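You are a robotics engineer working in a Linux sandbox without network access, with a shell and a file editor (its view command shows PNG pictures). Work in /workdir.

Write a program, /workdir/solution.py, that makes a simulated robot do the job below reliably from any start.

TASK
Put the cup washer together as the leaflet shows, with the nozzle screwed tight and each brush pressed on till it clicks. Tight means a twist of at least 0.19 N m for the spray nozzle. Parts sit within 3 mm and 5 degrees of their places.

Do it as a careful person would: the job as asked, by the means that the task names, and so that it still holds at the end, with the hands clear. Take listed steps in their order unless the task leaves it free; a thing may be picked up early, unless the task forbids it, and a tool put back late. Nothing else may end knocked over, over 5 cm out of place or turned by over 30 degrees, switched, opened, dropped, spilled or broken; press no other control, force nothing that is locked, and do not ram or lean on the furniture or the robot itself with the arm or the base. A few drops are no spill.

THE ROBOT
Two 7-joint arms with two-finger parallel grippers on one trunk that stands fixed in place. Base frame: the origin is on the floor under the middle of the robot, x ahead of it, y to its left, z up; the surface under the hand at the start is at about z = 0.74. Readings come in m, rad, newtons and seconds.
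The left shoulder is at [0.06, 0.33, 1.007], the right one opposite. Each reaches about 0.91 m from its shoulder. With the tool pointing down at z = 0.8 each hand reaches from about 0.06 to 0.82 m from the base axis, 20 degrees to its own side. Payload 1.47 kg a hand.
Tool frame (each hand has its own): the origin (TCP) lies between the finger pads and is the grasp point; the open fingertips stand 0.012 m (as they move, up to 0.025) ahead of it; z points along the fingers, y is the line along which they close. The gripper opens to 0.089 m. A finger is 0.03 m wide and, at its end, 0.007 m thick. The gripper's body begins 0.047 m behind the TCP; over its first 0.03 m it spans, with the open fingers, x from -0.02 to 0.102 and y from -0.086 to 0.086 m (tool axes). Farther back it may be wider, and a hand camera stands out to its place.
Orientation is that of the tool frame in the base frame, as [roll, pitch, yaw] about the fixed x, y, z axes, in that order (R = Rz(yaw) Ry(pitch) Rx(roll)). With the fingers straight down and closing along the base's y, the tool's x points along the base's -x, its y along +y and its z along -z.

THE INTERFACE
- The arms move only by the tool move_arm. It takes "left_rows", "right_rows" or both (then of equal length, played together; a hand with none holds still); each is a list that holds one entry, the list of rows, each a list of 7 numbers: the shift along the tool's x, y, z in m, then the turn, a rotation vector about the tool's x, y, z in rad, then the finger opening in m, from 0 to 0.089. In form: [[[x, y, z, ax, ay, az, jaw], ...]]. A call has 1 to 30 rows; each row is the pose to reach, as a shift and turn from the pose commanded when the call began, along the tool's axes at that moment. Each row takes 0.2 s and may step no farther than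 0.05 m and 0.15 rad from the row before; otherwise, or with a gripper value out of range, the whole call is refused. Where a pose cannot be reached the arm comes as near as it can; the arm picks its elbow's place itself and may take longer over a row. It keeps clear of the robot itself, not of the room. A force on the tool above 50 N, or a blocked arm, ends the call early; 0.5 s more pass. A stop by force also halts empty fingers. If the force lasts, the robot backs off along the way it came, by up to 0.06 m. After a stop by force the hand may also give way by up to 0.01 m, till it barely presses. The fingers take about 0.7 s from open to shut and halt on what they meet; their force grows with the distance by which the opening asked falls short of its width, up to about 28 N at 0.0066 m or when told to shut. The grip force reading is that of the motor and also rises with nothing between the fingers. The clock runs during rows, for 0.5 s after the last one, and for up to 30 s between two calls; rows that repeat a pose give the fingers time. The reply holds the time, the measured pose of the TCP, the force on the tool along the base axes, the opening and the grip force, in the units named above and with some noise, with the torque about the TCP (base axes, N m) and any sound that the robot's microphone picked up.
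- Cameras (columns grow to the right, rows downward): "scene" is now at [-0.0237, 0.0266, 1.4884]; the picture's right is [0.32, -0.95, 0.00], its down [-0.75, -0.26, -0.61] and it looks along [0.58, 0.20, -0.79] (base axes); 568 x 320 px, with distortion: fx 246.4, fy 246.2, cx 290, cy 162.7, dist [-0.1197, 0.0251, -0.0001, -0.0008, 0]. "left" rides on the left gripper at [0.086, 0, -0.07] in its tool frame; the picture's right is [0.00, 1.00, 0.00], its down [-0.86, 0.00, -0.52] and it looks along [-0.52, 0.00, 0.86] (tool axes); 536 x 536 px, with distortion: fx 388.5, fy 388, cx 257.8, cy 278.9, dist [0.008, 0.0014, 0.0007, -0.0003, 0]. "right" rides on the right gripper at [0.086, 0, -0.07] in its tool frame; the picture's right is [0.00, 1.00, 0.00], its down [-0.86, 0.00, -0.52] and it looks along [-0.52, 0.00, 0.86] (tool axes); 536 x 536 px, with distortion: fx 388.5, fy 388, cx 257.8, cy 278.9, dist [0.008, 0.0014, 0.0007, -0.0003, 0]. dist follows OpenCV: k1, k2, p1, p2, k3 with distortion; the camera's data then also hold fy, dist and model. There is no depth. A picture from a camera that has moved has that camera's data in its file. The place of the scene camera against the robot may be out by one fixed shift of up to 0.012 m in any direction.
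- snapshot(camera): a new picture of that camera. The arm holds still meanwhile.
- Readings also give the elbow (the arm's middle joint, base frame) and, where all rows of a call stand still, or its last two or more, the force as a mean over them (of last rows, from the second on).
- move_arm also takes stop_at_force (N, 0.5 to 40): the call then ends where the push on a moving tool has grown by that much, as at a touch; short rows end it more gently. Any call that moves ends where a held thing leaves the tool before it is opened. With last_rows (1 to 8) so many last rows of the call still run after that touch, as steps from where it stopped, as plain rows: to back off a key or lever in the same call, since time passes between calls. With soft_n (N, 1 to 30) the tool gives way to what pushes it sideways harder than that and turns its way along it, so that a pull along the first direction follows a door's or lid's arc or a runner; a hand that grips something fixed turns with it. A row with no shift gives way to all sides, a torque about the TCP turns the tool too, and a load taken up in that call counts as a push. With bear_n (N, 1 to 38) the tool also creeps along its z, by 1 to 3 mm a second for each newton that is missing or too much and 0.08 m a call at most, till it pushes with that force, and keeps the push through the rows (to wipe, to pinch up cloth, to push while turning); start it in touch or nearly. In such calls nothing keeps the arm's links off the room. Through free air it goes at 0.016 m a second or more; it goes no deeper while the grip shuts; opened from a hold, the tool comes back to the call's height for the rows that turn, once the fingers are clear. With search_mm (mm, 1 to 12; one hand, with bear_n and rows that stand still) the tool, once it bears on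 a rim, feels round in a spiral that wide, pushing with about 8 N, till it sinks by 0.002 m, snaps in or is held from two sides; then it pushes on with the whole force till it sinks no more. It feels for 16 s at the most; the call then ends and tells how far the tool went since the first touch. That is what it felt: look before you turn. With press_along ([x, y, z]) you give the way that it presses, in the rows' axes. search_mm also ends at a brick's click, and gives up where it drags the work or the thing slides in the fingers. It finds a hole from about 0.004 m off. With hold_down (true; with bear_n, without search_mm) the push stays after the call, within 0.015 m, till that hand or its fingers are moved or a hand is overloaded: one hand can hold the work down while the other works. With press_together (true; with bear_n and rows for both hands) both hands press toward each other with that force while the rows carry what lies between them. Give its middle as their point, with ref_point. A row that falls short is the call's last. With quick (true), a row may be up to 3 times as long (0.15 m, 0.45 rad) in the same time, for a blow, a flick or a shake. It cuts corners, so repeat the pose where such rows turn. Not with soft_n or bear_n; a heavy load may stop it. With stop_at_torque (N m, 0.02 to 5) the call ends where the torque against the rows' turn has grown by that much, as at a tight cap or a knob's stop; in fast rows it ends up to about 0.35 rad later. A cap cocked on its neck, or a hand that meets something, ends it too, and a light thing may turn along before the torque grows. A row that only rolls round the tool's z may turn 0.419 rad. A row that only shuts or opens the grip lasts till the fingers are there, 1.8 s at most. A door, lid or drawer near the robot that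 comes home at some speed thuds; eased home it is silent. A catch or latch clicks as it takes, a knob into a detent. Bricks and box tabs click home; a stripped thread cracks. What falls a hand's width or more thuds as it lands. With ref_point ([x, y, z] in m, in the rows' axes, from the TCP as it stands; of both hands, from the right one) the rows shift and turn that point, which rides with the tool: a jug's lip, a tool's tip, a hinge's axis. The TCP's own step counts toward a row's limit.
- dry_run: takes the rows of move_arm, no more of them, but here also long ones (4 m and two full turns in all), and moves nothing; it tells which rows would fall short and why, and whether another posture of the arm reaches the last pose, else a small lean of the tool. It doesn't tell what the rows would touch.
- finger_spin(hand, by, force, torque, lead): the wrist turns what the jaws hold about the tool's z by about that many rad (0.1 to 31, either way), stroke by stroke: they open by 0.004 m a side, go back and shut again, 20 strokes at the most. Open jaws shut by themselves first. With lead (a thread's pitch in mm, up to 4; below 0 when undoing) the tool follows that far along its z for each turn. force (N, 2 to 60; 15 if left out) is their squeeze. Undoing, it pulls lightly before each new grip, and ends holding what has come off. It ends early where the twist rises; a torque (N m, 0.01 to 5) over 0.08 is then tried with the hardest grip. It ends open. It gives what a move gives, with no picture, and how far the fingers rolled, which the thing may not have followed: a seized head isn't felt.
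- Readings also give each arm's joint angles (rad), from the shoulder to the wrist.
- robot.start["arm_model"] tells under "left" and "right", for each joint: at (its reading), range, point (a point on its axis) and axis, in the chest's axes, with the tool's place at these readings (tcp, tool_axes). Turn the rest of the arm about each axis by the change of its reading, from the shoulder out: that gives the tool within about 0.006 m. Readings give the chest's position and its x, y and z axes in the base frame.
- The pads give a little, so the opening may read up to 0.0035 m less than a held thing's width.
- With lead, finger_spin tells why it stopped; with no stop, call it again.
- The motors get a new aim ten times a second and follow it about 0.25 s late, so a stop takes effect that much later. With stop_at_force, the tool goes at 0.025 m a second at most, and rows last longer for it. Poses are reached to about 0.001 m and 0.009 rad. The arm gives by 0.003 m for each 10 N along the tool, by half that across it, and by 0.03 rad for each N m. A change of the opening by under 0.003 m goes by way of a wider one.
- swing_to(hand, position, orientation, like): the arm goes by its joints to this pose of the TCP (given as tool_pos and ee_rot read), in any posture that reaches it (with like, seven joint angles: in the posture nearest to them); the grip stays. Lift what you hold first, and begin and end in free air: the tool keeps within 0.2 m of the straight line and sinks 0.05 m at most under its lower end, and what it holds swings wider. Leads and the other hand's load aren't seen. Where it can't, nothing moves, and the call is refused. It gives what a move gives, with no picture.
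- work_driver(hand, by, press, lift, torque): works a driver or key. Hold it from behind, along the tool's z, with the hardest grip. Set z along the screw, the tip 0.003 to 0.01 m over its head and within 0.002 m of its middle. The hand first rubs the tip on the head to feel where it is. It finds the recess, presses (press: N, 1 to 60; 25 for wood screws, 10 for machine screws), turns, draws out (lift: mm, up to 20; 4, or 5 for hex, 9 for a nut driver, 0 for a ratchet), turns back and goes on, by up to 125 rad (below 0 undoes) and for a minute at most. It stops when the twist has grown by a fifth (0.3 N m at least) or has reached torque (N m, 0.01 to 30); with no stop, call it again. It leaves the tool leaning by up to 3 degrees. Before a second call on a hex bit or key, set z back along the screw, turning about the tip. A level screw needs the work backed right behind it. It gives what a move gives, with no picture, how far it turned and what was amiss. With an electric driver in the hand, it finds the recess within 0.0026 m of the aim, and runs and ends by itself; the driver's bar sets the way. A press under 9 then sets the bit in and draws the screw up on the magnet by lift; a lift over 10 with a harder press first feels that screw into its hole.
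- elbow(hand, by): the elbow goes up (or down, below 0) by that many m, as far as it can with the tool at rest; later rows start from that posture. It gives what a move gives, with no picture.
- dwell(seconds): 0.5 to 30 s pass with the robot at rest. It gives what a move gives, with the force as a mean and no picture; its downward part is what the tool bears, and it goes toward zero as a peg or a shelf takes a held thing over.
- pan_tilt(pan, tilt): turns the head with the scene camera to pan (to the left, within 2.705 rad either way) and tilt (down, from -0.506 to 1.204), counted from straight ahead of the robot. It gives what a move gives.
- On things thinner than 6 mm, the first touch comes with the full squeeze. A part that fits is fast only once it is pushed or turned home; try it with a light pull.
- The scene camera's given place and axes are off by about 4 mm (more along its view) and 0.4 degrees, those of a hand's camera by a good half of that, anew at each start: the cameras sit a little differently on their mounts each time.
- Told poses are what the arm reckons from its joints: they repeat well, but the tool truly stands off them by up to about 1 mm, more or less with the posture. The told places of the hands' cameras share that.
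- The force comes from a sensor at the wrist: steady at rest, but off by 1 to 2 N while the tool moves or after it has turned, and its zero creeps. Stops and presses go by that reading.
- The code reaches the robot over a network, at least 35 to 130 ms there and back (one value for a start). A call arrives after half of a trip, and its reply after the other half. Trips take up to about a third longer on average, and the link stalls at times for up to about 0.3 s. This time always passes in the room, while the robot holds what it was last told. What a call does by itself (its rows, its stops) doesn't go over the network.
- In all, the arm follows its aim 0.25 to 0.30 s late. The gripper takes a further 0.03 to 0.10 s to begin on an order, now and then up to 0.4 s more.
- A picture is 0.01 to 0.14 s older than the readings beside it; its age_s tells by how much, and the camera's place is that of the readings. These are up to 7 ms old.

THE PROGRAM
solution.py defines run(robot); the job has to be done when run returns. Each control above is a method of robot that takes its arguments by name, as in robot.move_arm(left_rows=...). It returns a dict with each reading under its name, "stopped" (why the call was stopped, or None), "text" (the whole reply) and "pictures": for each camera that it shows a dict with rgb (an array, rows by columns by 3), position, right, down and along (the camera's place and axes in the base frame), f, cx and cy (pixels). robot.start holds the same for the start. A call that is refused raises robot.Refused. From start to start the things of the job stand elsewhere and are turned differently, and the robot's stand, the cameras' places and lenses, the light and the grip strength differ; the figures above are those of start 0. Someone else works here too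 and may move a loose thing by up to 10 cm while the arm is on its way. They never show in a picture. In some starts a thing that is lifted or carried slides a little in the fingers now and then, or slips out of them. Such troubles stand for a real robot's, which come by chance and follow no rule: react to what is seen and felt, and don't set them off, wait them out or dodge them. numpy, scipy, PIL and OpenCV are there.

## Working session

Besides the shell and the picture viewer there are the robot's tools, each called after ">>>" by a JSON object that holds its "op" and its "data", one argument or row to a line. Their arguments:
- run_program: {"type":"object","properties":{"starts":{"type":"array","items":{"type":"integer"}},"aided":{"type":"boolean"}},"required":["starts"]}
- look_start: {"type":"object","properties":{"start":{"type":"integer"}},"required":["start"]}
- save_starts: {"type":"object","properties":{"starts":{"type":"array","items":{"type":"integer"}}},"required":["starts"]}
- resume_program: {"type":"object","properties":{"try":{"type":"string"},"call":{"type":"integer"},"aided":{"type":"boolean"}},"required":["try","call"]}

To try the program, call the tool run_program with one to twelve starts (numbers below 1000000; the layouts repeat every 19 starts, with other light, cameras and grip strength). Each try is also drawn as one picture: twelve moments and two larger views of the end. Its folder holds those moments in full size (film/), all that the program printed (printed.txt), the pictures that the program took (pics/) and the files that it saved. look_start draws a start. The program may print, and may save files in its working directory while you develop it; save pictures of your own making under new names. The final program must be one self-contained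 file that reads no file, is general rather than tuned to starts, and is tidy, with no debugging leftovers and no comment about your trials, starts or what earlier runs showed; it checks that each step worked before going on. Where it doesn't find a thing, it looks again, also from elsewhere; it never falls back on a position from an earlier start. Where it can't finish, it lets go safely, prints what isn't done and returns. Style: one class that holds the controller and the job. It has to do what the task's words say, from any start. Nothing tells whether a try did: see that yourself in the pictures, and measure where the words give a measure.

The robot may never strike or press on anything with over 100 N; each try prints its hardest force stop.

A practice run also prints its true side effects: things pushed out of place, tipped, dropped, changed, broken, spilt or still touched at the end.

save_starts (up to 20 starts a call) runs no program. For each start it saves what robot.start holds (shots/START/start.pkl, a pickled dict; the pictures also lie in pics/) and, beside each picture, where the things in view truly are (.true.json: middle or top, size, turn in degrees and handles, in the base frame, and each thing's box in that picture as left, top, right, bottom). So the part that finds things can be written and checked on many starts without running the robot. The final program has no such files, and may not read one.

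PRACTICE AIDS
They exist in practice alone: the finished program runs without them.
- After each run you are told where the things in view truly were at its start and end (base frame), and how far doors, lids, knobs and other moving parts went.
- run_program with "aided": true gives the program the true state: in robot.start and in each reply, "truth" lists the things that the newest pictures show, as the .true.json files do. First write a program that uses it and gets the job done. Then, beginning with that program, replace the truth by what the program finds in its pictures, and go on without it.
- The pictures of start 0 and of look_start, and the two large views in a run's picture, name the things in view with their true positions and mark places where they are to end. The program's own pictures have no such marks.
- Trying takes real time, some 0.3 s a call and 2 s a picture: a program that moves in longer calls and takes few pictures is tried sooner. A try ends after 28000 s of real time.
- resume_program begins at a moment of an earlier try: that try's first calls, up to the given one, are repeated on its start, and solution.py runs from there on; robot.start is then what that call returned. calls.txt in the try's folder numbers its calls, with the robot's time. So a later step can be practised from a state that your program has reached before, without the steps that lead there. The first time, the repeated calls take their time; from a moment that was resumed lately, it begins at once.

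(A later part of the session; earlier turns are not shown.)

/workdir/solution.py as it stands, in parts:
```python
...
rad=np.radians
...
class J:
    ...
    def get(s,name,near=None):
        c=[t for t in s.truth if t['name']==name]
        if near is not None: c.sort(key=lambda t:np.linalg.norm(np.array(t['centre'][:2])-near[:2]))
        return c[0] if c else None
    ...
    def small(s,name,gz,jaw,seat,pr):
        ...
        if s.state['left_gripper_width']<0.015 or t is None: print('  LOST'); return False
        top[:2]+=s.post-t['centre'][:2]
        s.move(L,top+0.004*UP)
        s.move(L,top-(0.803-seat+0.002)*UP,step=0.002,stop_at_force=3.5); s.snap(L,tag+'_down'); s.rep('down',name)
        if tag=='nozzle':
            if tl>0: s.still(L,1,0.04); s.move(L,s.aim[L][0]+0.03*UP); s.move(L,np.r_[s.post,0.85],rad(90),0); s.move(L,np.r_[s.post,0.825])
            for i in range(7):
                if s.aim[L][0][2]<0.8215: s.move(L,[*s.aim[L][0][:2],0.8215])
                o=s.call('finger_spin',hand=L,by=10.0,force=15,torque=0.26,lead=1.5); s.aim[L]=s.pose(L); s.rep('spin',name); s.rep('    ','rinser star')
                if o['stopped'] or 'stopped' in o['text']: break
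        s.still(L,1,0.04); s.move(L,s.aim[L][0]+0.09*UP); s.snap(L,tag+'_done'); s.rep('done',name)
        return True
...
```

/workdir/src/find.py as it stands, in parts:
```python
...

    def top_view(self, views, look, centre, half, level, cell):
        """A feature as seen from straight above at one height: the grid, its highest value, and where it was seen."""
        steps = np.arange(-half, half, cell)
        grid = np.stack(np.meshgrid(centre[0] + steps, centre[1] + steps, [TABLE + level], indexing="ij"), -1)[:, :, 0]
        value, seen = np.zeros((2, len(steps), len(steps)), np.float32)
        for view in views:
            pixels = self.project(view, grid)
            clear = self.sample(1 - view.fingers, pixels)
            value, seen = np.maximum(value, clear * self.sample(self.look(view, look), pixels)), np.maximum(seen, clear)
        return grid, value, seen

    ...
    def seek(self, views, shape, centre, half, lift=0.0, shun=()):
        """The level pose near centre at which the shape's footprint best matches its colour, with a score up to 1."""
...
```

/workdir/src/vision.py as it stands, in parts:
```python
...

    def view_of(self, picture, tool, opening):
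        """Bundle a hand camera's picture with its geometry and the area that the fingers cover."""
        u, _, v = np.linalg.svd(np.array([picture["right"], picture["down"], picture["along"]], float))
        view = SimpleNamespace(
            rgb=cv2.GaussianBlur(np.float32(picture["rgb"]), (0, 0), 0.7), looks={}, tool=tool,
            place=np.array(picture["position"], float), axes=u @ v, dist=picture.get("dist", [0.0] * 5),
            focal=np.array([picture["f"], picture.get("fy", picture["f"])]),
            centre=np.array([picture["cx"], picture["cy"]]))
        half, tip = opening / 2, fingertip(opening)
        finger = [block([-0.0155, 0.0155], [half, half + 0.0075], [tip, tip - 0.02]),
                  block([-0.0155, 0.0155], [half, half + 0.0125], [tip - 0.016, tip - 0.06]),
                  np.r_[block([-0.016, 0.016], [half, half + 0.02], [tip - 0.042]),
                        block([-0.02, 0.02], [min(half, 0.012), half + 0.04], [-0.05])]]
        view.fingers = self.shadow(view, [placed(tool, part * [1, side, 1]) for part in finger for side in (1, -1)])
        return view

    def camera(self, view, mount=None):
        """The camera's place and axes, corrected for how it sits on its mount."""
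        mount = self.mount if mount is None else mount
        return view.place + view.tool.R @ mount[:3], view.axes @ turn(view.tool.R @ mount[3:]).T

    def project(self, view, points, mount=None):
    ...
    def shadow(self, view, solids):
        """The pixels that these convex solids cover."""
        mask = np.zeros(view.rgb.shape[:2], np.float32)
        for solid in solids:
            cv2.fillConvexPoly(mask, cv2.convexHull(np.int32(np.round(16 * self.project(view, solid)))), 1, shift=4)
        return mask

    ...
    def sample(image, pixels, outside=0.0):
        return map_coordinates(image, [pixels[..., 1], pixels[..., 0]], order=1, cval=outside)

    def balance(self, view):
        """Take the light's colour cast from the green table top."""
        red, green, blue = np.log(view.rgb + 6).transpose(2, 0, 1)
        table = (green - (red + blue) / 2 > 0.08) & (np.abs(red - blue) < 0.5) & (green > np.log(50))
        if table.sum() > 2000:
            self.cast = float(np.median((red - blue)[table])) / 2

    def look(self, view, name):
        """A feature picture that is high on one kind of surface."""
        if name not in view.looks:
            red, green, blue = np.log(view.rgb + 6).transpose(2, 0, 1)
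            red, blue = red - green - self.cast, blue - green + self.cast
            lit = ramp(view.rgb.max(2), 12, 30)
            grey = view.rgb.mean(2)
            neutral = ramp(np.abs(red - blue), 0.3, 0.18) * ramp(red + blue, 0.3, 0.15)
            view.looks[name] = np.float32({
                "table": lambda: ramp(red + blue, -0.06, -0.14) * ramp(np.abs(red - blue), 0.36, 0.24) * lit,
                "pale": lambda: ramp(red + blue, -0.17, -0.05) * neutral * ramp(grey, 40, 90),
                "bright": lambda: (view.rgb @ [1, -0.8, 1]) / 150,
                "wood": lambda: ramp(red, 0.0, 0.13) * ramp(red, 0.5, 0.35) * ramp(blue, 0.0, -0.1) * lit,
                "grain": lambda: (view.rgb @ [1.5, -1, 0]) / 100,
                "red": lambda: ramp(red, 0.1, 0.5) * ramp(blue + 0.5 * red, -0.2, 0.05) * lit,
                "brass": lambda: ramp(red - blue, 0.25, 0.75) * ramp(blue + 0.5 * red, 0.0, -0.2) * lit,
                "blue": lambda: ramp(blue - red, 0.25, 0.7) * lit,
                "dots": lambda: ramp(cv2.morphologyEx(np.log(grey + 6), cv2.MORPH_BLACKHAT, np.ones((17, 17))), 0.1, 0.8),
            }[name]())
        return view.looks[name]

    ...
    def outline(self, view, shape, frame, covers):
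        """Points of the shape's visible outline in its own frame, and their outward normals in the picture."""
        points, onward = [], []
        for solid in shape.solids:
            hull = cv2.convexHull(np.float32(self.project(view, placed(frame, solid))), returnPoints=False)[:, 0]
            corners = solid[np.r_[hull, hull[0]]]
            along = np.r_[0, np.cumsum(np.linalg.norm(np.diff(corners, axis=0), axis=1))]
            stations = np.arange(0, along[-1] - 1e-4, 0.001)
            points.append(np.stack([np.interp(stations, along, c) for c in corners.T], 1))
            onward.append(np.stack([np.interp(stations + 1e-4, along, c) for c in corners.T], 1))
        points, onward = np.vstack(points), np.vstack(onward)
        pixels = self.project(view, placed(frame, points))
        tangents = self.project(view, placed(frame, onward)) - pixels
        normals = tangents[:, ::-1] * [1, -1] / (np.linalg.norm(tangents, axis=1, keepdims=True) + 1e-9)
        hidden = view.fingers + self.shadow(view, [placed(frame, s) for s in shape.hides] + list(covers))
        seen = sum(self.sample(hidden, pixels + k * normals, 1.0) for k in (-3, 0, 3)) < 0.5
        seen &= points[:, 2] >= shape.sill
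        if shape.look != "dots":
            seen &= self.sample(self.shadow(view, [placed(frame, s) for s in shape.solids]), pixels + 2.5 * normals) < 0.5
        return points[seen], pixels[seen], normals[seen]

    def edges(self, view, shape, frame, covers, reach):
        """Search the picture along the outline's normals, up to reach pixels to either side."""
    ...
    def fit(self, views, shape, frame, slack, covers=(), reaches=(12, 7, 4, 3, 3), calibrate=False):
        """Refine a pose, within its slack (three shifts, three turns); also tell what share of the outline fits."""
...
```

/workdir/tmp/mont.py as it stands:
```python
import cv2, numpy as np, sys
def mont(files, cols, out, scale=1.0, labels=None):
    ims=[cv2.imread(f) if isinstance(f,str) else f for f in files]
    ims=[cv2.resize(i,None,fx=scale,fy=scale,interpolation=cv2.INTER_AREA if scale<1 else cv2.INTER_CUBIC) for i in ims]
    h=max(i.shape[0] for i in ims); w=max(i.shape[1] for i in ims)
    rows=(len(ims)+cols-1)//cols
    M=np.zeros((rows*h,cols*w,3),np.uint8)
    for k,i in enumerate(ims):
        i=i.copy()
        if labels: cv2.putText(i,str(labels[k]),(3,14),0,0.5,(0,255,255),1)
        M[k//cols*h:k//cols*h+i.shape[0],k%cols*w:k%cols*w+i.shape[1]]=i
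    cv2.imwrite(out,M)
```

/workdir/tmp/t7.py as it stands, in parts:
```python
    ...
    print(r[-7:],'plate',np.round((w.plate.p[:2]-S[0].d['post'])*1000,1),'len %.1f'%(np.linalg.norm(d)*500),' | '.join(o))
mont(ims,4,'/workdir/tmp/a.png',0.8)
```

```bash
cd /workdir; cat runs/012_start5/solution.py | tail -30; cat runs/012_start5/printed.txt | cut -c1-200 | head -30; for r in runs/010*; do echo $r $(grep "^   done" $r/log.txt | sed -n 2p | sed 's/.*(\[/[/') $(grep "^        [0-9]" $r/log.txt | tail -1 | sed 's/.*(\[/[/'); done
```

```text
        p,R=s.aim['left']; q=np.array(s.state['left_joint angles']); q[0]+=q[2]-j3; q[2]=j3
        for it in range(50):
            x,Q,P,A=fk(q); e=np.r_[p-x,0.3*Rotation.from_matrix(R@Q.T).as_rotvec()]
            Jm=np.r_[np.cross(A,x-P).T,0.3*A.T]; Jm[:,2]=0
            q+=Jm.T@np.linalg.solve(Jm@Jm.T+1e-4*np.eye(6),e)
        return q
    def swing(s,j3):
        p,R=s.aim['left']; q=s.ik(j3)
        try: o=s.call('swing_to',hand='left',position=p.tolist(),orientation=Rotation.from_matrix(R).as_euler('xyz').tolist(),like=q.tolist())
        except s.robot.Refused as e: print('refused',e); return False
        s.show('swing %.2f'%j3); return 'leant' not in o['text']
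    def run(s):
        L='left'
        p=s.aim['right'][0]; s.move('right',[p[0],p[1],max(p[2],1.05)],hold=0)
        s.move('right',[0.36,-0.42,1.1],rad(120)*np.sign(s.angles('right',s.aim['right'][1])[0]),0)
        s.show('start')
        p=s.aim[L][0]; s.move(L,[p[0],min(p[1]-0.04,0.33),1.1],hold=0); s.show('up')
        s.move(L,[0.45,0.25,1.12],0,rad(20)); s.show('survey')
        s.swing(0)
        for P,hd,sg in (([0.348,0.4,0.80],-90,-1),([0.43,0.42,0.80],-90,-1),([0.575,0.303,0.86],90,1),([0.675,0.303,0.86],90,1)):
            s.move(L,[0.45,0.3,0.95],rad(hd),0); s.swing(0); s.move(L,P); s.show('P')
            for j in np.arange(0,1.0,0.08):
                if not s.swing(sg*j): break
            s.call('elbow',hand=L,by=0.1); s.show('elbow up')
def run(robot):
    import sys
    out=sys.stdout; sys.stdout=open('log.txt','w')
    try: E(robot).run()
    finally:
        sys.stdout.close(); sys.stdout=out
runs/010_start0 [0.575, 0.403, 0.784], -30.0, 0) [0.575, 0.403, 0.784], -30.0, 0)
runs/010_start10 [0.624, 0.303, 0.784], -30.0, 0) [0.624, 0.303, 0.784], -30.0, 0)
runs/010_start11 [0.675, 0.352, 0.784], 90.0, 0) [0.675, 0.352, 0.784], 90.0, 0)
runs/010_start12
runs/010_start13 [0.625, 0.404, 0.784], -31.0, 0)
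runs/010_start2 [0.575, 0.404, 0.784], 91.0, 0) [0.575, 0.404, 0.784], 91.0, 0)
runs/010_start4 [0.675, 0.303, 0.784], 30.0, 0) [0.675, 0.303, 0.784], 30.0, 0)
runs/010_start5 [0.575, 0.303, 0.784], -30.0, 0) [0.575, 0.303, 0.784], -30.0, 0)
runs/010_start6
runs/010_start7 [0.624, 0.353, 0.784], -30.0, 0) [0.624, 0.353, 0.784], -30.0, 0)
runs/010_start8 [0.625, 0.403, 0.784], -90.0, 0)
runs/010_start9 [0.575, 0.353, 0.784], -91.0, 0) [0.575, 0.353, 0.784], -91.0, 0)
```

```bash
cd /workdir; cat > src/head.py <<'E'
"""Puts the cup washer together as its leaflet shows: strainer, star, nozzle, tall brush, two short brushes.

The left arm does the work and finds everything with its hand camera. Lengths are in m, angles in rad.
"""

from types import SimpleNamespace

import cv2
import numpy as np
from scipy.ndimage import distance_transform_edt, gaussian_filter1d, map_coordinates
from scipy.spatial.transform import Rotation

UP = np.array([0.0, 0.0, 1.0])
TABLE = 0.74

SHOULDER = {"left": np.array([0.06, 0.33, 1.007]), "right": np.array([0.06, -0.33, 1.007])}
REACH = 0.632
ROLL_LIMIT = np.radians(150)
CAMERA = np.array([0.086, 0.0, -0.07])
SIGHT = np.array([-0.517, 0.0, 0.856])
OPEN = 0.089
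MARGIN = 0.025

# The washer's base has its origin on the table under the post, and its x along the row of pegs.
DECK = 0.016
POST_TOP = 0.063
PEG_TOP = 0.035
BASE_PEGS = (0.146, 0.088, 0.204)
REST_PEGS = (0.088, 0.0, -0.088)
NOZZLE_TIGHT = 0.052
TWIST = 0.26


def turn(vector):
    return Rotation.from_rotvec(vector).as_matrix()


def wrap(angle):
    return (angle + np.pi) % (2 * np.pi) - np.pi


def ramp(value, low, high):
    return np.clip((value - low) / (high - low), 0.0, 1.0)


def pose(position, axes=None, yaw=0.0):
    return SimpleNamespace(p=np.array(position, float), R=turn(yaw * UP) if axes is None else axes)


def placed(frame, points):
    return frame.p + np.asarray(points) @ frame.R.T


def joined(frame, inner):
    return pose(placed(frame, inner.p), frame.R @ inner.R)


def inverse(frame):
    return pose(-frame.p @ frame.R, frame.R.T)


def raised(frame, height):
    return pose(frame.p + height * UP, frame.R)


def apart(one, other):
    return np.linalg.norm((one.p - other.p)[:2])


def yaw_of(frame):
    return np.arctan2(frame.R[1, 0], frame.R[0, 0])


def tilt_of(frame):
    return np.arccos(min(1.0, abs(frame.R[2, 2])))


def attitude(heading, tilt=0.0):
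    """Axes of a tool that points down, with its camera toward heading and its fingers tilted that way."""
    return Rotation.from_euler("ZY", [heading, -tilt]).as_matrix() @ np.diag([1.0, -1.0, -1.0])


def bearing(position, hand="left"):
    return np.arctan2(*(position - SHOULDER[hand])[1::-1])


def unpacked(tool, near):
    """A tool pose as position, heading (in the turn nearest to near) and lean (a level rotation vector)."""
    lean = np.cross(-UP, tool.R[:, 2]) / np.sinc(tilt_of(tool) / np.pi)
    return np.r_[tool.p, near + wrap(yaw_of(pose(tool.p, turn(-lean) @ tool.R)) - near), lean]


def packed(values):
    return pose(values[:3], turn(values[4:]) @ attitude(values[3]))


def stretch(tool):
    """How far the left arm has to stretch from shoulder to wrist for this pose."""
    arm = tool.p - 0.2467 * tool.R[:, 2] - SHOULDER["left"]
    along = arm @ tool.R[:, 2]
    return np.hypot(along, np.linalg.norm(arm - along * tool.R[:, 2]) - 0.0767)


def fingertip(opening):
    """How far the fingertips stand ahead of the TCP."""
    return np.interp(opening, [0.024, 0.035, 0.05, 0.07, 0.089], [0.0252, 0.0244, 0.0228, 0.0185, 0.012])


def outside(first, second):
    """Signed distance from a corner, given those from its two faces."""
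    return np.hypot(np.maximum(first, 0), np.maximum(second, 0)) + np.minimum(np.maximum(first, second), 0)


def block(xs, ys, zs):
    return np.array([[x, y, z] for x in xs for y in ys for z in zs], float)


def lathe(*rings):
    """Corner points of a round convex body, from (radius, height) pairs."""
    angles = np.linspace(0, 2 * np.pi, 32, endpoint=False)
    return np.array([[r * np.cos(a), r * np.sin(a), z] for r, z in rings for a in angles])


# A shape is a set of convex solids in its own frame, whose origin lies under its axis.
# Seeking: its footprint at the height "level" is matched to the feature "colour" and has to score "enough".
# Fitting: the outline of "solids" above "sill" is matched to the feature "look"; "hides" only cover things.
# Handling: the point "ahead" of the TCP goes to the height "grasp" on its axis, with the fingers open by "jaw";
# they then measure "width". Turns by "pitch" leave it as it was.
PLATE = SimpleNamespace(
    name="base", colour="pale", level=DECK, cell=0.004, turns=np.arange(0, 180, 3), enough=0.6,
    look="bright", sill=0.0134,
    solids=[np.vstack([block([-0.0593 + inset, 0.2357 - inset], [inset - 0.0576, 0.0576 - inset], [z])
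                       for inset, z in ((0, 0), (0, 0.0135), (0.0007, 0.0153), (0.0025, DECK))])],
    hides=[lathe((0.053, DECK), (0.053, 0.033)), block([0.074, 0.102], [0.055, 0.085], [0.008]),
           block([0.074, 0.102], [-0.055, -0.085], [0.008])])
REST = SimpleNamespace(
    name="brush rest", colour="wood", level=DECK, cell=0.002, turns=np.arange(-90, 90, 3), enough=0.35,
    look="grain", sill=0.0, solids=[block([-0.125, 0.125], [-0.03, 0.03], [DECK])], hides=[])
STRAINER = SimpleNamespace(
    name="strainer", colour="dots", level=0.003, cell=0.001, turns=[0], enough=0.3,
    look="dots", sill=0.0, solids=[lathe((r, 0.003)) for r in (0.0185, 0.0265, 0.0345, 0.0405)],
    hides=[lathe((0.0125, 0.0), (0.0125, 0.016))], slack=[0.004, 0.004, 0.002, 0.03, 0.03, 0],
    radius=0.0455, height=0.016, grasp=0.0045, ahead=0.025, jaw=0.042, width=0.0245, pitch=np.radians(10))
STAR_ARM = np.r_[block([0.011], [-0.0048, 0.0048], [0.0, 0.0102]), block([0.0429], [-0.0034, 0.0034], [0.0, 0.0065])]
STAR = SimpleNamespace(
    name="star", colour="red", level=0.007, cell=0.002, turns=np.arange(0, 60, 5), enough=0.4,
    look="red", sill=0.0, hides=[], slack=[0.004, 0.004, 0.002, 0.03, 0.03, 0.1],
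    solids=[lathe((0.0122, 0.0), (0.0122, 0.016))] + [STAR_ARM @ turn(k * np.pi / 3 * UP) for k in range(6)],
    radius=0.043, height=0.016, grasp=0.0102, ahead=0.025, jaw=0.036, width=0.0245, pitch=np.radians(60))
NOZZLE = SimpleNamespace(
    name="nozzle", colour="brass", level=0.013, cell=0.001, turns=[0], enough=0.3,
    look="brass", sill=0.0, solids=[lathe((0.0124, 0.0), (0.0124, 0.0115), (0.006, 0.022))], hides=[],
    slack=[0.004, 0.004, 0, 0, 0, 0],
    radius=0.0125, height=0.022, grasp=0.0025, ahead=0.025, jaw=0.042, width=0.0245, pitch=np.radians(10))
TALL_BRUSH, SHORT_BRUSH = BRUSHES = [SimpleNamespace(
    name=name, radius=0.0245, height=height, grasp=height - 0.022, ahead=0.0, jaw=0.074, width=0.0485,
    pitch=np.radians(10)) for name, height in (("tall brush", 0.16), ("short brush", 0.125))]
E
cat > src/motion.py <<'E'
    def __init__(self, robot):
        self.robot, self.state = robot, robot.start
        self.jaw = {"left": OPEN, "right": OPEN}
        self.clicked = False
        self.mount, self.cast = np.zeros(6), 0.0
        self.plate = self.rest = self.load = None
        self.room, self.decoys = [], []
        self.parts = [SimpleNamespace(shape=shape, frame=None, seat=None, hold=None, source=None, done=False)
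                      for shape in (STRAINER, STAR, NOZZLE, TALL_BRUSH, SHORT_BRUSH, SHORT_BRUSH)]

    # ------------------------------------------------------------------ moving

    def call(self, control, **arguments):
        """Use a control of the robot; note clicks, and raise if the held part is gone."""
        self.state = getattr(self.robot, control)(**arguments)
        self.clicked |= any("snap" in line or "click" in line
                            for line in self.state["text"].splitlines() if line.startswith("heard"))
        if self.load and self.width() < 0.6 * self.load.shape.width:
            part, self.load = self.load, None
            fallen = joined(self.tool(), part.hold)
            part.frame = pose([*fallen.p[:2], TABLE + self.support(fallen.p)])
            raise RuntimeError(f"the {part.shape.name} slipped out of the fingers")
        return self.state

    def tool(self, hand="left"):
        return pose(self.state[f"{hand}_tool_pos"], Rotation.from_euler("xyz", self.state[f"{hand}_ee_rot"]).as_matrix())

    def width(self):
        return self.state["left_gripper_width"]

    def posture(self, hand="left"):
        """The tool's pose unpacked, with its heading counted as far round as the last joint has turned."""
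        tool, roll = self.tool(hand), self.state[f"{hand}_joint angles"][6]
        return unpacked(tool, bearing(tool.p, hand) + (roll if hand == "left" else -roll))

    def follow(self, way, step, hand="left", **options):
        """Run along a line of unpacked poses; tell whether the tool got to its end."""
        legs = np.diff(way, axis=0)
        effort = np.maximum(np.linalg.norm(legs[:, :3], axis=1) / step, np.linalg.norm(legs[:, 3:], axis=1) / 0.13)
        effort = np.r_[0, np.cumsum(effort + 1e-6)]
        stations = np.r_[np.linspace(0, effort[-1], int(np.ceil(effort[-1])) + 1)[1:], effort[-1]]
        goals = [packed(values) for values in np.stack([np.interp(stations, effort, c) for c in way.T], 1)]
        calls = np.ceil(len(goals) / (30 if np.linalg.norm(way[-1, 3:] - way[0, 3:]) < 2.6 else 20))
        for batch in np.array_split(goals, calls):
            back = inverse(self.tool(hand))
            rows = [[*row.p, *Rotation.from_matrix(row.R).as_rotvec(), self.jaw[hand]]
                    for row in (joined(back, goal) for goal in batch)]
            reply = self.call("move_arm", **{f"{hand}_rows": [np.array(rows).tolist()]}, **options)
            if reply["stopped"] and "left the tool" not in reply["stopped"]:
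                return False
            if np.linalg.norm(self.tool(hand).p - batch[-1].p) > 0.015:
                return False
        return True

    def move(self, goal, step=0.02, **options):
        """Go straight to a pose nearby."""
        start = self.posture()
        return self.follow(np.array([start, unpacked(goal, start[3])]), step, **options)

    def rise(self, height, step=0.02):
        goal = raised(self.tool(), height)
        if not any(self.move(goal, step) for _ in range(3)):
            raise RuntimeError("the hand could not rise")

    def stay(self, rows=1, **options):
        return self.call("move_arm", left_rows=[[[0, 0, 0, 0, 0, 0, self.jaw["left"]]] * rows], **options)

    def set_jaw(self, opening):
        if opening != self.jaw["left"]:
            self.jaw["left"] = opening
            self.stay()

    def upright_elbow(self):
        """Put the elbow over the line from shoulder to wrist, where it keeps off the wall."""
        joints = np.array(self.state["left_joint angles"])
        if abs(joints[2]) > 0.15:
            like = joints * [1, 1, 0, 1, 0, 1, 1] + [joints[2], 0, 0, 0, 0, 0, 0]
            try:
                self.call("swing_to", hand="left", position=list(self.state["left_tool_pos"]),
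                          orientation=list(self.state["left_ee_rot"]), like=like.tolist())
            except self.robot.Refused:
                self.call("elbow", hand="left", by=0.02)

    # ------------------------------------------------------------------ keeping clear of things

    def obstacles(self, skip=None):
        """Rounded blocks on the table: x, y, yaw, half length, half width, corner radius, top, and backward lean."""
        def box(frame, x, length, width, corner, top):
            return [*placed(frame, [x, 0, 0])[:2], yaw_of(frame), length, width, corner, frame.p[2] + top, 0]

        rows = [[0, 0, 0, 2, 2, 0, TABLE - MARGIN, 0]] + self.room
        if self.plate:
            rows += [box(self.plate, 0.088, 0.1475, 0.0576, 0, DECK), box(self.plate, 0.088, 0.014, 0.085, 0, 0.009),
                     box(self.plate, 0, 0, 0, 0.053, 0.033), box(self.plate, 0, 0, 0, 0.005, POST_TOP),
                     box(self.plate, 0.146, 0.058, 0, 0.006, PEG_TOP)]
        if self.rest:
            rows += [box(self.rest, 0, 0.125, 0.03, 0, DECK), box(self.rest, 0, 0.088, 0, 0.006, PEG_TOP)]
        return np.array(rows + [box(part.frame, 0, 0, 0, part.shape.radius, part.shape.height) for part in self.parts
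                                if part.frame and part is not skip and part is not self.load])

    def body(self, opening):
        """The hand and its load as rounded level discs: centre in the tool's frame, flat radius, round radius."""
        half, tip = opening / 2, fingertip(opening)
        side = np.array(
            [(x, half + 0.0036, tip - z, 0, 0.004) for x in (-0.0115, -0.004, 0.004, 0.0115) for z in (0.004, 0.011)]
            + [(x, half + 0.006, tip - 0.022, 0, 0.0075) for x in (-0.008, 0.008)]
            + [(x, half + 0.01, -0.01, 0, 0.012) for x in (-0.006, 0.006)]
            + [(0, half + 0.024, -0.04, 0, 0.018), (0, half + 0.022, -0.065, 0, 0.02), (0, 0.028, -0.11, 0, 0.04),
               (0.087, 0.008, -0.062, 0, 0.016), (0.055, 0.008, -0.062, 0, 0.016), (0.08, 0.005, -0.09, 0, 0.022),
               (0, 0, -0.15, 0, 0.045), (0, 0, -0.2, 0, 0.05), (0, 0, -0.26, 0, 0.055)])
        load = [[*self.load.hold.p, self.load.shape.radius, 0]] if self.load else []
        return np.vstack([side, side * [1, -1, 1, 1, 1]] + load)

    @staticmethod
    def gaps(tool, body, obstacles, lifts=(0.0,)):
        """The free distance to each obstacle, for the tool raised by each of the lifts."""
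        x, y, yaw, length, width, corner, top, lean = obstacles.T
        centres = placed(tool, body[:, :3]) + np.asarray(lifts)[:, None, None] * UP
        ahead, left = centres[..., :1] - x - lean * (centres[..., 2:] - TABLE), centres[..., 1:2] - y
        along, across = ahead * np.cos(yaw) + left * np.sin(yaw), left * np.cos(yaw) - ahead * np.sin(yaw)
        aside = outside(np.abs(along) - length, np.abs(across) - width) - corner - body[:, 3:4]
        return (outside(aside, centres[..., 2:] - top) - body[:, 4:]).min(1)

    def choose(self, goals, opening, headroom=0.0, prefer=None, skip=None):
        """Of these tool poses, a reachable one that leaves the hand room, leans little and has the preferred heading."""
        body, obstacles = self.body(opening), self.obstacles(skip)
        prefer = self.posture()[3] if prefer is None else prefer

        def cost(goal):
            heading = unpacked(goal, bearing(goal.p))[3]
            if abs(heading - bearing(goal.p)) > ROLL_LIMIT or max(stretch(goal), stretch(raised(goal, headroom))) > REACH:
                return np.inf
            gaps = self.gaps(goal, body, obstacles)[0]
            crowding = 4000 * np.maximum(0.022 - gaps, 0) ** 2 + 500 * np.maximum(0.003 - gaps, 0)
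            return crowding.sum() + 2 * tilt_of(goal) + 0.1 * abs(heading - prefer)

        costs = [cost(goal) for goal in goals]
        if min(costs) == np.inf:
            raise RuntimeError("the place is out of the arm's reach")
        return goals[int(np.argmin(costs))]

    def route(self, goal, turning):
        """The straight way to goal, arched just enough to clear everything, and its cost.

        The hand turns between the two given shares of the way.
        """
        first, last = self.posture(), unpacked(goal, bearing(goal.p))
        shares = np.linspace(0, 1, 41)
        way = first + (last - first) * np.stack([shares] * 3 + [ramp(shares, *turning)] * 4, 1)
        body, obstacles, lifts = self.body(self.width()), self.obstacles(), np.arange(0, 0.36, 0.012)
        ends = [(end, self.gaps(end, body, obstacles)[0]) for end in (self.tool(), goal)]
        for values in way[1:-1]:
            tool = packed(values)
            margin = np.minimum(MARGIN, np.min([gaps + 0.3 * apart(tool, end) for end, gaps in ends], 0)) - 0.002
            clear = (self.gaps(tool, body, obstacles, lifts) >= margin).all(1)
            values[2] += lifts[np.argmax(clear)] if clear.any() else 1.0
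        for i in range(len(way)):
            for k in range(i + 2, len(way)):
                way[i:k + 1, 2] = np.maximum(way[i:k + 1, 2], np.linspace(way[i, 2], way[k, 2], k + 1 - i))
        overreach = max(0, max(stretch(packed(values)) for values in way) - REACH - 0.005)
        return way, way[:, 2].max() + 10 * overreach + 0.02 * (turning != (0, 1))

    def travel(self, goal):
        """Go to a pose in free air by a clear way."""
        way, cost = min((self.route(goal, turning) for turning in ((0, 1), (0, 0.3), (0.7, 1))), key=lambda r: r[1])
        if cost > 1.6:
            raise RuntimeError("there is no clear way for the hand")
        if not self.follow(way, 0.025):
            raise RuntimeError(f"the arm fell short on its way ({self.state['stopped'] or 'out of reach'})")

    def look_at(self, point, distance, heading):
        """Take a picture of a point from about this far, with the camera on the side of heading if there is room."""
        outward = np.cross(attitude(bearing(point))[:, 0], UP)
        views = [turn(lean * outward) @ attitude(heading + swing)
                 for lean in np.radians([0, 10, 20, 30]) for swing in np.radians(np.arange(-180, 180, 20))]
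        self.travel(self.choose([pose(point - axes @ (CAMERA + distance * SIGHT), axes) for axes in views],
                                self.width(), prefer=heading))
        return self.snapshot()

E
python - <<'E'
import re
v=open('/workdir/src/vision.py').read()
v=v.replace('''    def view_of(self, picture, tool, opening):''','''    def snapshot(self):
        picture = self.robot.snapshot(camera="left")["pictures"]["left"]
        return self.view_of(picture, self.tool(), self.width())

    def view_of(self, picture, tool, opening):''')
v=v.replace('''                "dots": lambda: ramp(cv2.morphologyEx(np.log(grey + 6), cv2.MORPH_BLACKHAT, np.ones((17, 17))), 0.1, 0.8),
''','''                "dots": lambda: ramp(cv2.morphologyEx(np.log(grey + 6), cv2.MORPH_BLACKHAT, spot), 0.1, 0.8),
''').replace("            grey = view.rgb.mean(2)\n","            grey, spot = view.rgb.mean(2), np.ones((17, 17))\n")
v=v.replace('''            seen &= self.sample(self.shadow(view, [placed(frame, s) for s in shape.solids]), pixels + 2.5 * normals) < 0.5
''','''            silhouette = self.shadow(view, [placed(frame, s) for s in shape.solids])
            seen &= self.sample(silhouette, pixels + 2.5 * normals) < 0.5
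''')
open('/workdir/src/vision.py','w').write(v)
E
cat > src/job.py <<'E'

    # ------------------------------------------------------------------ surveying the table

    def clear_hands(self):
        """Park the right hand out of the way, and bring the left one up with its camera facing outward."""
        start = self.posture("right")
        above, parked = start.copy(), start.copy()
        above[2] = max(start[2], TABLE + 0.31)
        parked[:3] = SHOULDER["right"] + [0.3, -0.09, 0.09]
        parked[3] = np.clip(start[3], -2.1, 2.1)
        self.follow(np.array([start, above, parked]), 0.04, "right")
        start = self.posture()
        above = np.r_[start[0], min(start[1] - 0.04, SHOULDER["left"][1]), TABLE + 0.36, start[3:]]
        ready = unpacked(pose(SHOULDER["left"] + [0.42, -0.05, 0.11], attitude(0, 0.35)), 0)
        if not self.follow(np.array([start, above, ready]), 0.04):
            raise RuntimeError("the left arm could not get over the table")
        self.upright_elbow()

    def overview(self, x, y):
        """Take a picture from high over this spot of the table."""
        goal = pose([x - 0.09, y, TABLE + 0.38], attitude(0, 0.35))
        while stretch(goal) > REACH:
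            goal.p += 0.05 * (SHOULDER["left"] - goal.p) * [1, 1, 0]
        self.travel(goal)
        return self.snapshot()

    def find_base(self):
        """Find the washer's base, and at which of its ends the basin lies."""
        x, y = self.tool().p[:2] + [0.09, 0]
        for ahead, left in ((0, 0), (0, -0.2), (0.1, -0.05), (-0.1, -0.05), (0, -0.45)):
            view = self.overview(x + ahead, y + left)
            self.balance(view)
            found = self.seek([view], PLATE, view.place, 0.4)
            if found.score > PLATE.enough:
                ends = [found, pose(placed(found, [0.1764, 0, 0]), yaw=yaw_of(found) + np.pi)]
                rim = lathe(*[(r, 0.03) for r in np.arange(0.042, 0.056, 0.002)])
                self.plate = max(ends, key=lambda end: self.share(view, "dots", placed(end, rim)))
                return view
        raise RuntimeError("the washer's base was not found")

    def map_room(self, views):
        """Model the wall along the table's left edge, and the leaflet or whatever else leans back behind the base."""
        post = self.plate.p
        grid, table, _ = self.top_view(views, "table", post, 0.5, 0.0, 0.005)
        pale = self.top_view(views, "pale", post, 0.5, 0.0, 0.005)[1]
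        x, y = grid[:, 0, 0], grid[0, :, 1]
        beyond = (table[np.abs(x - post[0] + 0.05) < 0.12].mean(0) < 0.3) & (y > post[1] + 0.07)
        edge = y[beyond].min(initial=y[-1])
        self.room = [[post[0], edge + 1.02, 0, 2, 1, 0, 3, 0]]
        local = placed(inverse(self.plate), grid)
        base = (np.abs(local[..., 1]) < 0.09) & (np.abs(local[..., 0] - 0.088) < 0.022)
        paper = np.uint8((table < 0.3) & (pale > 0.5) & ~base & (grid[..., 0] > post[0] + 0.06))
        paper = cv2.morphologyEx(paper, cv2.MORPH_OPEN, np.ones((3, 3))) > 0
        for band in np.arange(y[0], edge, 0.03):
            rows = paper[:, np.abs(y - band) < 0.018].any(1)
            if rows.any():
                self.room.append([x[rows].min() + 0.2, band, 0, 0.203, 0.018, 0, TABLE + 0.27, 0.5])

    def survey(self):
        """Map the table and make a first note of where every part lies."""
        views = [self.find_base()]
        views += [self.overview(self.plate.p[0], self.plate.p[1] - right) for right in (0.03, 0.32)]
        self.plate = self.fit(views[:2], PLATE, self.plate, [0.01, 0.01, 0, 0, 0, 0.05])
        self.map_room(views)
        self.spot_rest(views)
        if self.rest:
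            self.count_brushes(views[-1])
        for part in self.parts[:3]:
            self.spot(part, views)
        self.calibrate(views[1:])

    def calibrate(self, views):
        """Look at the base from all sides, to learn both its exact pose and how the camera sits on the hand."""
        stands = [(0.146, 0.23, -90), (0, 0.15, -100), (0, 0.15, -10), (0, 0.15, 80), (0, 0.15, 150), (0.146, 0.23, 90)]
        for x, height, heading in stands:
            goal = pose(placed(self.plate, [x, 0, height]), attitude(np.radians(heading)))
            while stretch(goal) > REACH:
                goal.p[0] -= 0.01
            self.travel(goal)
            self.upright_elbow()
            views = views + [self.snapshot()]
        self.plate = self.fit(views, PLATE, self.plate, [0.01, 0.01, 0, 0, 0, 0.03],
                              reaches=(14, 10, 7, 4, 3, 3), calibrate=True)
        if self.plate.quality < 0.6:
            raise RuntimeError("the washer's base could not be measured")
        seats = [[0, 0, 0.020], [0, 0, 0.036], [0, 0, 0.058]] + [[x, 0, DECK] for x in BASE_PEGS]
        for part, seat in zip(self.parts, seats):
            part.seat = joined(self.plate, pose(seat))

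    # ------------------------------------------------------------------ finding the small parts

    def support(self, point):
        """The height over the table of what a loose part would lie on at this point."""
        x, y, _ = placed(inverse(self.plate), point)
        if np.hypot(x, y) < 0.045:
            return 0.02
        return DECK if -0.059 < x < 0.236 and abs(y) < 0.058 else 0.0

    def spot(self, part, views):
        """Note the best match for a small part in these wide pictures."""
        found = max((self.seek([view], part.shape, view.place + 0.4 * view.axes[2], 0.35, shun=self.decoys)
                     for view in views), key=lambda match: match.score)
        part.frame = found if found.score > part.shape.enough else None

    def wide_views(self):
        """Fresh pictures of the whole table, then from other sides of what may have been hidden."""
        x, y = self.plate.p[:2]
        self.set_jaw(OPEN)
        yield [self.overview(x, y - right) for right in (0.03, 0.32)]
        for heading in np.radians([-90, 90]):
            for ahead, right in ((-0.14, -0.03), (0.02, 0.0), (0.0, 0.3), (-0.16, 0.25), (-0.08, 0.5)):
                yield [self.look_at(np.array([x + ahead, y - right, TABLE]), 0.38, heading)]

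    def search(self, part):
        for views in self.wide_views():
            self.spot(part, views)
            if part.frame:
                return
        self.decoys = []
        raise RuntimeError(f"the {part.shape.name} was not found")

    def inspect(self, part):
        """Measure a small part from close by; tell how far that is from where it was thought to be."""
        view, shape, before = self.snapshot(), part.shape, part.frame
        if apart(before, part.seat) < 0.05:
            part.frame = self.seated(view, part)
            if part.frame:
                return 0.0
        found = self.seek([view], shape, before.p, 0.14, before.p[2] - TABLE, self.decoys)
        found = self.seek([view], shape, found.p, 0.08, self.support(found.p), self.decoys)
        part.frame = None
        if found.score < shape.enough:
            return np.inf
        fitted = self.measure(view, shape, found, shape.slack)
        if fitted.quality < 0.6 and shape is not NOZZLE:
            slack = np.array(shape.slack) * [2, 2, 5, 7, 7, 1]
            starts = [self.seek([view], shape, found.p, 0.1, lift) for lift in (0.0, 0.01, 0.02, 0.035, 0.05)]
            fitted = max((self.measure(view, shape, start, slack) for start in starts), key=lambda f: f.quality)
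        if fitted.quality > 0.45:
            part.frame = fitted
        elif apart(found, before) > 0.015:
            part.frame = found
        else:
            self.decoys.append(found.p)
            return np.inf
        return apart(part.frame, before)

    def seated(self, view, part):
        """The part's pose if the picture shows it down on the post, else None."""
        shape, seat = part.shape, part.seat
        found = self.seek([view], shape, seat.p, 0.08, seat.p[2] - TABLE)
        if found.score < shape.enough or apart(found, seat) > 0.006:
            return None
        found = self.measure(view, shape, found, np.array(shape.slack) * [1, 1, 0.3, 1, 1, 1])
        if found.quality < 0.45 or np.linalg.norm(found.p - seat.p) > 0.0028 or tilt_of(found) > 0.07:
            return None
        part.done = shape is not STAR or abs(wrap(6 * (yaw_of(found) - yaw_of(seat)))) / 6 < 0.055
        return found

    def approach_part(self, part):
        """Bring the open fingers just over a small part, following it until two looks agree; give the grip."""
        for _ in range(10):
            if not part.frame:
                self.search(part)
            self.set_jaw(part.shape.jaw)
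            try:
                grip = self.choose(self.grips(part), part.shape.jaw, 0.08, skip=part)
            except RuntimeError:
                self.decoys.append(part.frame.p)
                part.frame = None
                continue
            self.travel(raised(grip, 0.08))
            shift = self.inspect(part)
            if part.done:
                return None
            if shift < 0.004:
                self.move(raised(self.nearest_grip(part), 0.028))
                if self.inspect(part) < 0.002:
                    return self.nearest_grip(part)
                self.rise(0.05)
        raise RuntimeError(f"the {part.shape.name} could not be pinned down")

    # ------------------------------------------------------------------ finding the brushes

    def spot_rest(self, views):
        found = self.seek(views, REST, views[-1].place + 0.4 * views[-1].axes[2], 0.4)
        self.rest = found if found.score > REST.enough else None

    def count_brushes(self, view):
        """Note which brush stands on which peg of the rest."""
        waiting = [part for part in self.parts[3:] if not part.done]
        for part in waiting:
            part.frame = None
        for x in REST_PEGS:
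            foot = joined(self.rest, pose([x, 0, DECK]))
            if self.share(view, "wood", placed(foot, lathe((0.01, 0), (0.014, 0)))) < 0.4:
                blue = self.share(view, "blue", placed(foot, lathe((0.008, 0.06), (0.008, 0.1)))) > 0.5
                free = [p for p in waiting if not p.frame and p.shape is (TALL_BRUSH if blue else SHORT_BRUSH)]
                if free:
                    free[0].frame = foot

    def fit_rest(self, views, reaches):
        brushes = [placed(part.frame, lathe((0.028, 0), (0.028, part.shape.height)))
                   for part in self.parts[3:] if part.frame]
        return self.fit(views, REST, self.rest, [0.008, 0.008, 0, 0, 0, 0.04], brushes, reaches)

    def measure_rest(self, side):
        """Look at the rest from one of its long sides, where both its ends show; give the picture if it fits."""
        if not self.rest:
            for views in self.wide_views():
                self.spot_rest(views)
                if self.rest:
                    break
            else:
                raise RuntimeError("the brush rest was not found")
        before = self.rest
        view = self.look_at(before.p, 0.4, yaw_of(before) + side * np.pi / 2)
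        self.spot_rest([view])
        if not self.rest:
            return None
        for reaches in ((20, 12, 7), (7, 4, 3, 3)):
            self.count_brushes(view)
            self.rest = self.fit_rest([view], reaches)
        self.count_brushes(view)
        return view if self.rest.quality > 0.55 and apart(self.rest, before) < 0.04 else None

    def approach_brush(self, part):
        """Bring the open fingers just over a brush on the rest, as two looks agree on it; give the grip."""
        self.set_jaw(part.shape.jaw)
        for side in (1, 1, -1, 1, -1, 1):
            beside = self.measure_rest(side)
            if beside and part.frame:
                self.travel(raised(self.choose(self.grips(part), part.shape.jaw, 0.06, 0.0, part), 0.06))
                above = self.snapshot()
                again = self.fit_rest([above], (12, 7, 4, 3))
                if again.quality > 0.45 and apart(again, self.rest) < 0.003:
                    self.rest = self.fit_rest([beside, above], (4, 3, 3))
                    self.count_brushes(beside)
                    if part.frame:
                        return self.nearest_grip(part)
        raise RuntimeError(f"no {part.shape.name} was found on the rest")

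    # ------------------------------------------------------------------ handling parts

    @staticmethod
    def grip(part, heading, tilt):
        """The tool's pose for a grip across the part's axis, with the fingers' lower corners kept off the table."""
        shape = part.shape
        upright = pose(part.frame.p, part.frame.R @ turn(-yaw_of(part.frame) * UP))
        axes = (upright.R if tilt_of(upright) > 0.05 else np.eye(3)) @ attitude(heading, tilt)
        height = shape.grasp + (0.013 * abs(np.sin(tilt)) if shape.ahead else 0)
        goal = pose(placed(upright, height * UP) - shape.ahead * axes[:, 2], axes)
        goal.heading, goal.tilt = heading, tilt
        return goal

    def grips(self, part):
        tilts = (0, 10, -10, 20, -20) + ((30, -30) if part.shape in BRUSHES else ())
        return [self.grip(part, heading, tilt)
                for tilt in np.radians(tilts) for heading in np.radians(np.arange(-180, 180, 7.5))]

    def nearest_grip(self, part):
        """The grip on the part as it lies now that is turned most like the tool."""
        return max(self.grips(part), key=lambda grip: np.sum(grip.R * self.tool().R))

    def take(self, part, grip):
        """Close the fingers on the part and lift it off what it stands on."""
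        shape = part.shape
        self.move(pose([*grip.p[:2], self.tool().p[2] - 0.003], grip.R))
        self.move(grip, 0.004, stop_at_force=5)
        if np.linalg.norm(self.tool().p - grip.p) > 0.0035:
            raise RuntimeError(f"the fingers met something beside the {shape.name}")
        self.set_jaw(0.0)
        if abs(self.width() - shape.width) > 0.004:
            raise RuntimeError(f"the fingers did not close properly on the {shape.name}")
        part.source, part.hold = self.tool(), joined(inverse(self.tool()), part.frame)
        part.hold.p[1] = 0.0
        self.load = part
        on_post = apart(part.frame, self.plate) < 0.06
        self.rise(max(0.032, on_post * (TABLE + POST_TOP + 0.01 - part.frame.p[2])), 0.006)

    def held(self):
        """The pose of the part in the hand, measured anew in a picture."""
        part, shape = self.load, self.load.shape
        expected = joined(self.tool(), part.hold)
        if shape in BRUSHES:
            return expected
        view = self.snapshot()
        found = self.measure(view, shape, expected, shape.slack)
        if found.quality < 0.6:
            slides = [pose(expected.p + slide * view.tool.R[:, 0], expected.R) for slide in (-0.008, 0, 0.008)]
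            slack = np.array(shape.slack) * [1, 1, 2, 4, 4, 2]
            found = max((self.measure(view, shape, start, slack) for start in slides), key=lambda f: f.quality)
        if found.quality < 0.4:
            raise RuntimeError(f"the {shape.name} could not be made out between the fingers")
        part.hold = joined(inverse(view.tool), found)
        return found

    def line_up(self, part, entry):
        """Carry the held part to just over the height entry, upright and right over its seat; give the tool's pose."""
        shape, seat = part.shape, part.seat

        def setting(steps):
            return joined(pose(seat.p, yaw=yaw_of(seat) + steps * shape.pitch), inverse(part.hold))

        height = entry + 0.012 - seat.p[2]
        self.held()
        settings = [setting(steps) for steps in range(round(2 * np.pi / shape.pitch))]
        self.load = None
        try:
            goal = self.choose(settings, shape.width + 0.02, height + 0.02, np.pi / 2 if shape is NOZZLE else None, part)
        finally:
            self.load = part
        self.travel(raised(goal, height + 0.006))
        for _ in range(4):
            self.move(raised(goal, height))
            frame = self.held()
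            goal = setting(round((yaw_of(frame) - yaw_of(seat)) / shape.pitch))
            if apart(frame, seat) < 0.0015 and np.trace(goal.R.T @ self.tool().R) > 3 - 0.03 ** 2:
                return goal
        raise RuntimeError(f"the {shape.name} would not line up")

    def insert(self, part, entry):
        """Lower the held part onto its post or peg; where it lands on top, try again close by."""
        goal = self.line_up(part, entry)
        depth = entry - part.seat.p[2]
        offsets = [np.zeros(3)] + [radius * attitude(angle)[:, 0] for radius, count in ((0.002, 6), (0.004, 10))
                                   for angle in np.arange(count) * 2 * np.pi / count]
        for offset in offsets:
            shifted = pose(goal.p + offset, goal.R)
            self.move(raised(shifted, depth + 0.006))
            self.move(raised(shifted, -0.002), 0.002, stop_at_force=3.5)
            if self.tool().p[2] - goal.p[2] < max(0.5 * depth, depth - 0.008):
                return
            self.rise(0.005)
        raise RuntimeError(f"the {part.shape.name} would not go on")

    def release(self):
        """Open the fingers and take them up and away from what they held."""
        part, self.load = self.load, None
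        if part:
            part.frame = joined(self.tool(), part.hold)
        self.set_jaw(part.shape.width + 0.02 if part else max(self.jaw["left"], min(OPEN, self.width() + 0.02)))
        self.rise(0.06)

    def let_go(self):
        """After a setback, put what is held back where it came from, and get the hand free."""
        try:
            if self.load:
                source = self.load.source
                self.rise(0.04)
                self.travel(raised(source, 0.035))
                self.move(raised(source, -0.002), 0.002, stop_at_force=4)
        except (RuntimeError, self.robot.Refused):
            if self.load:
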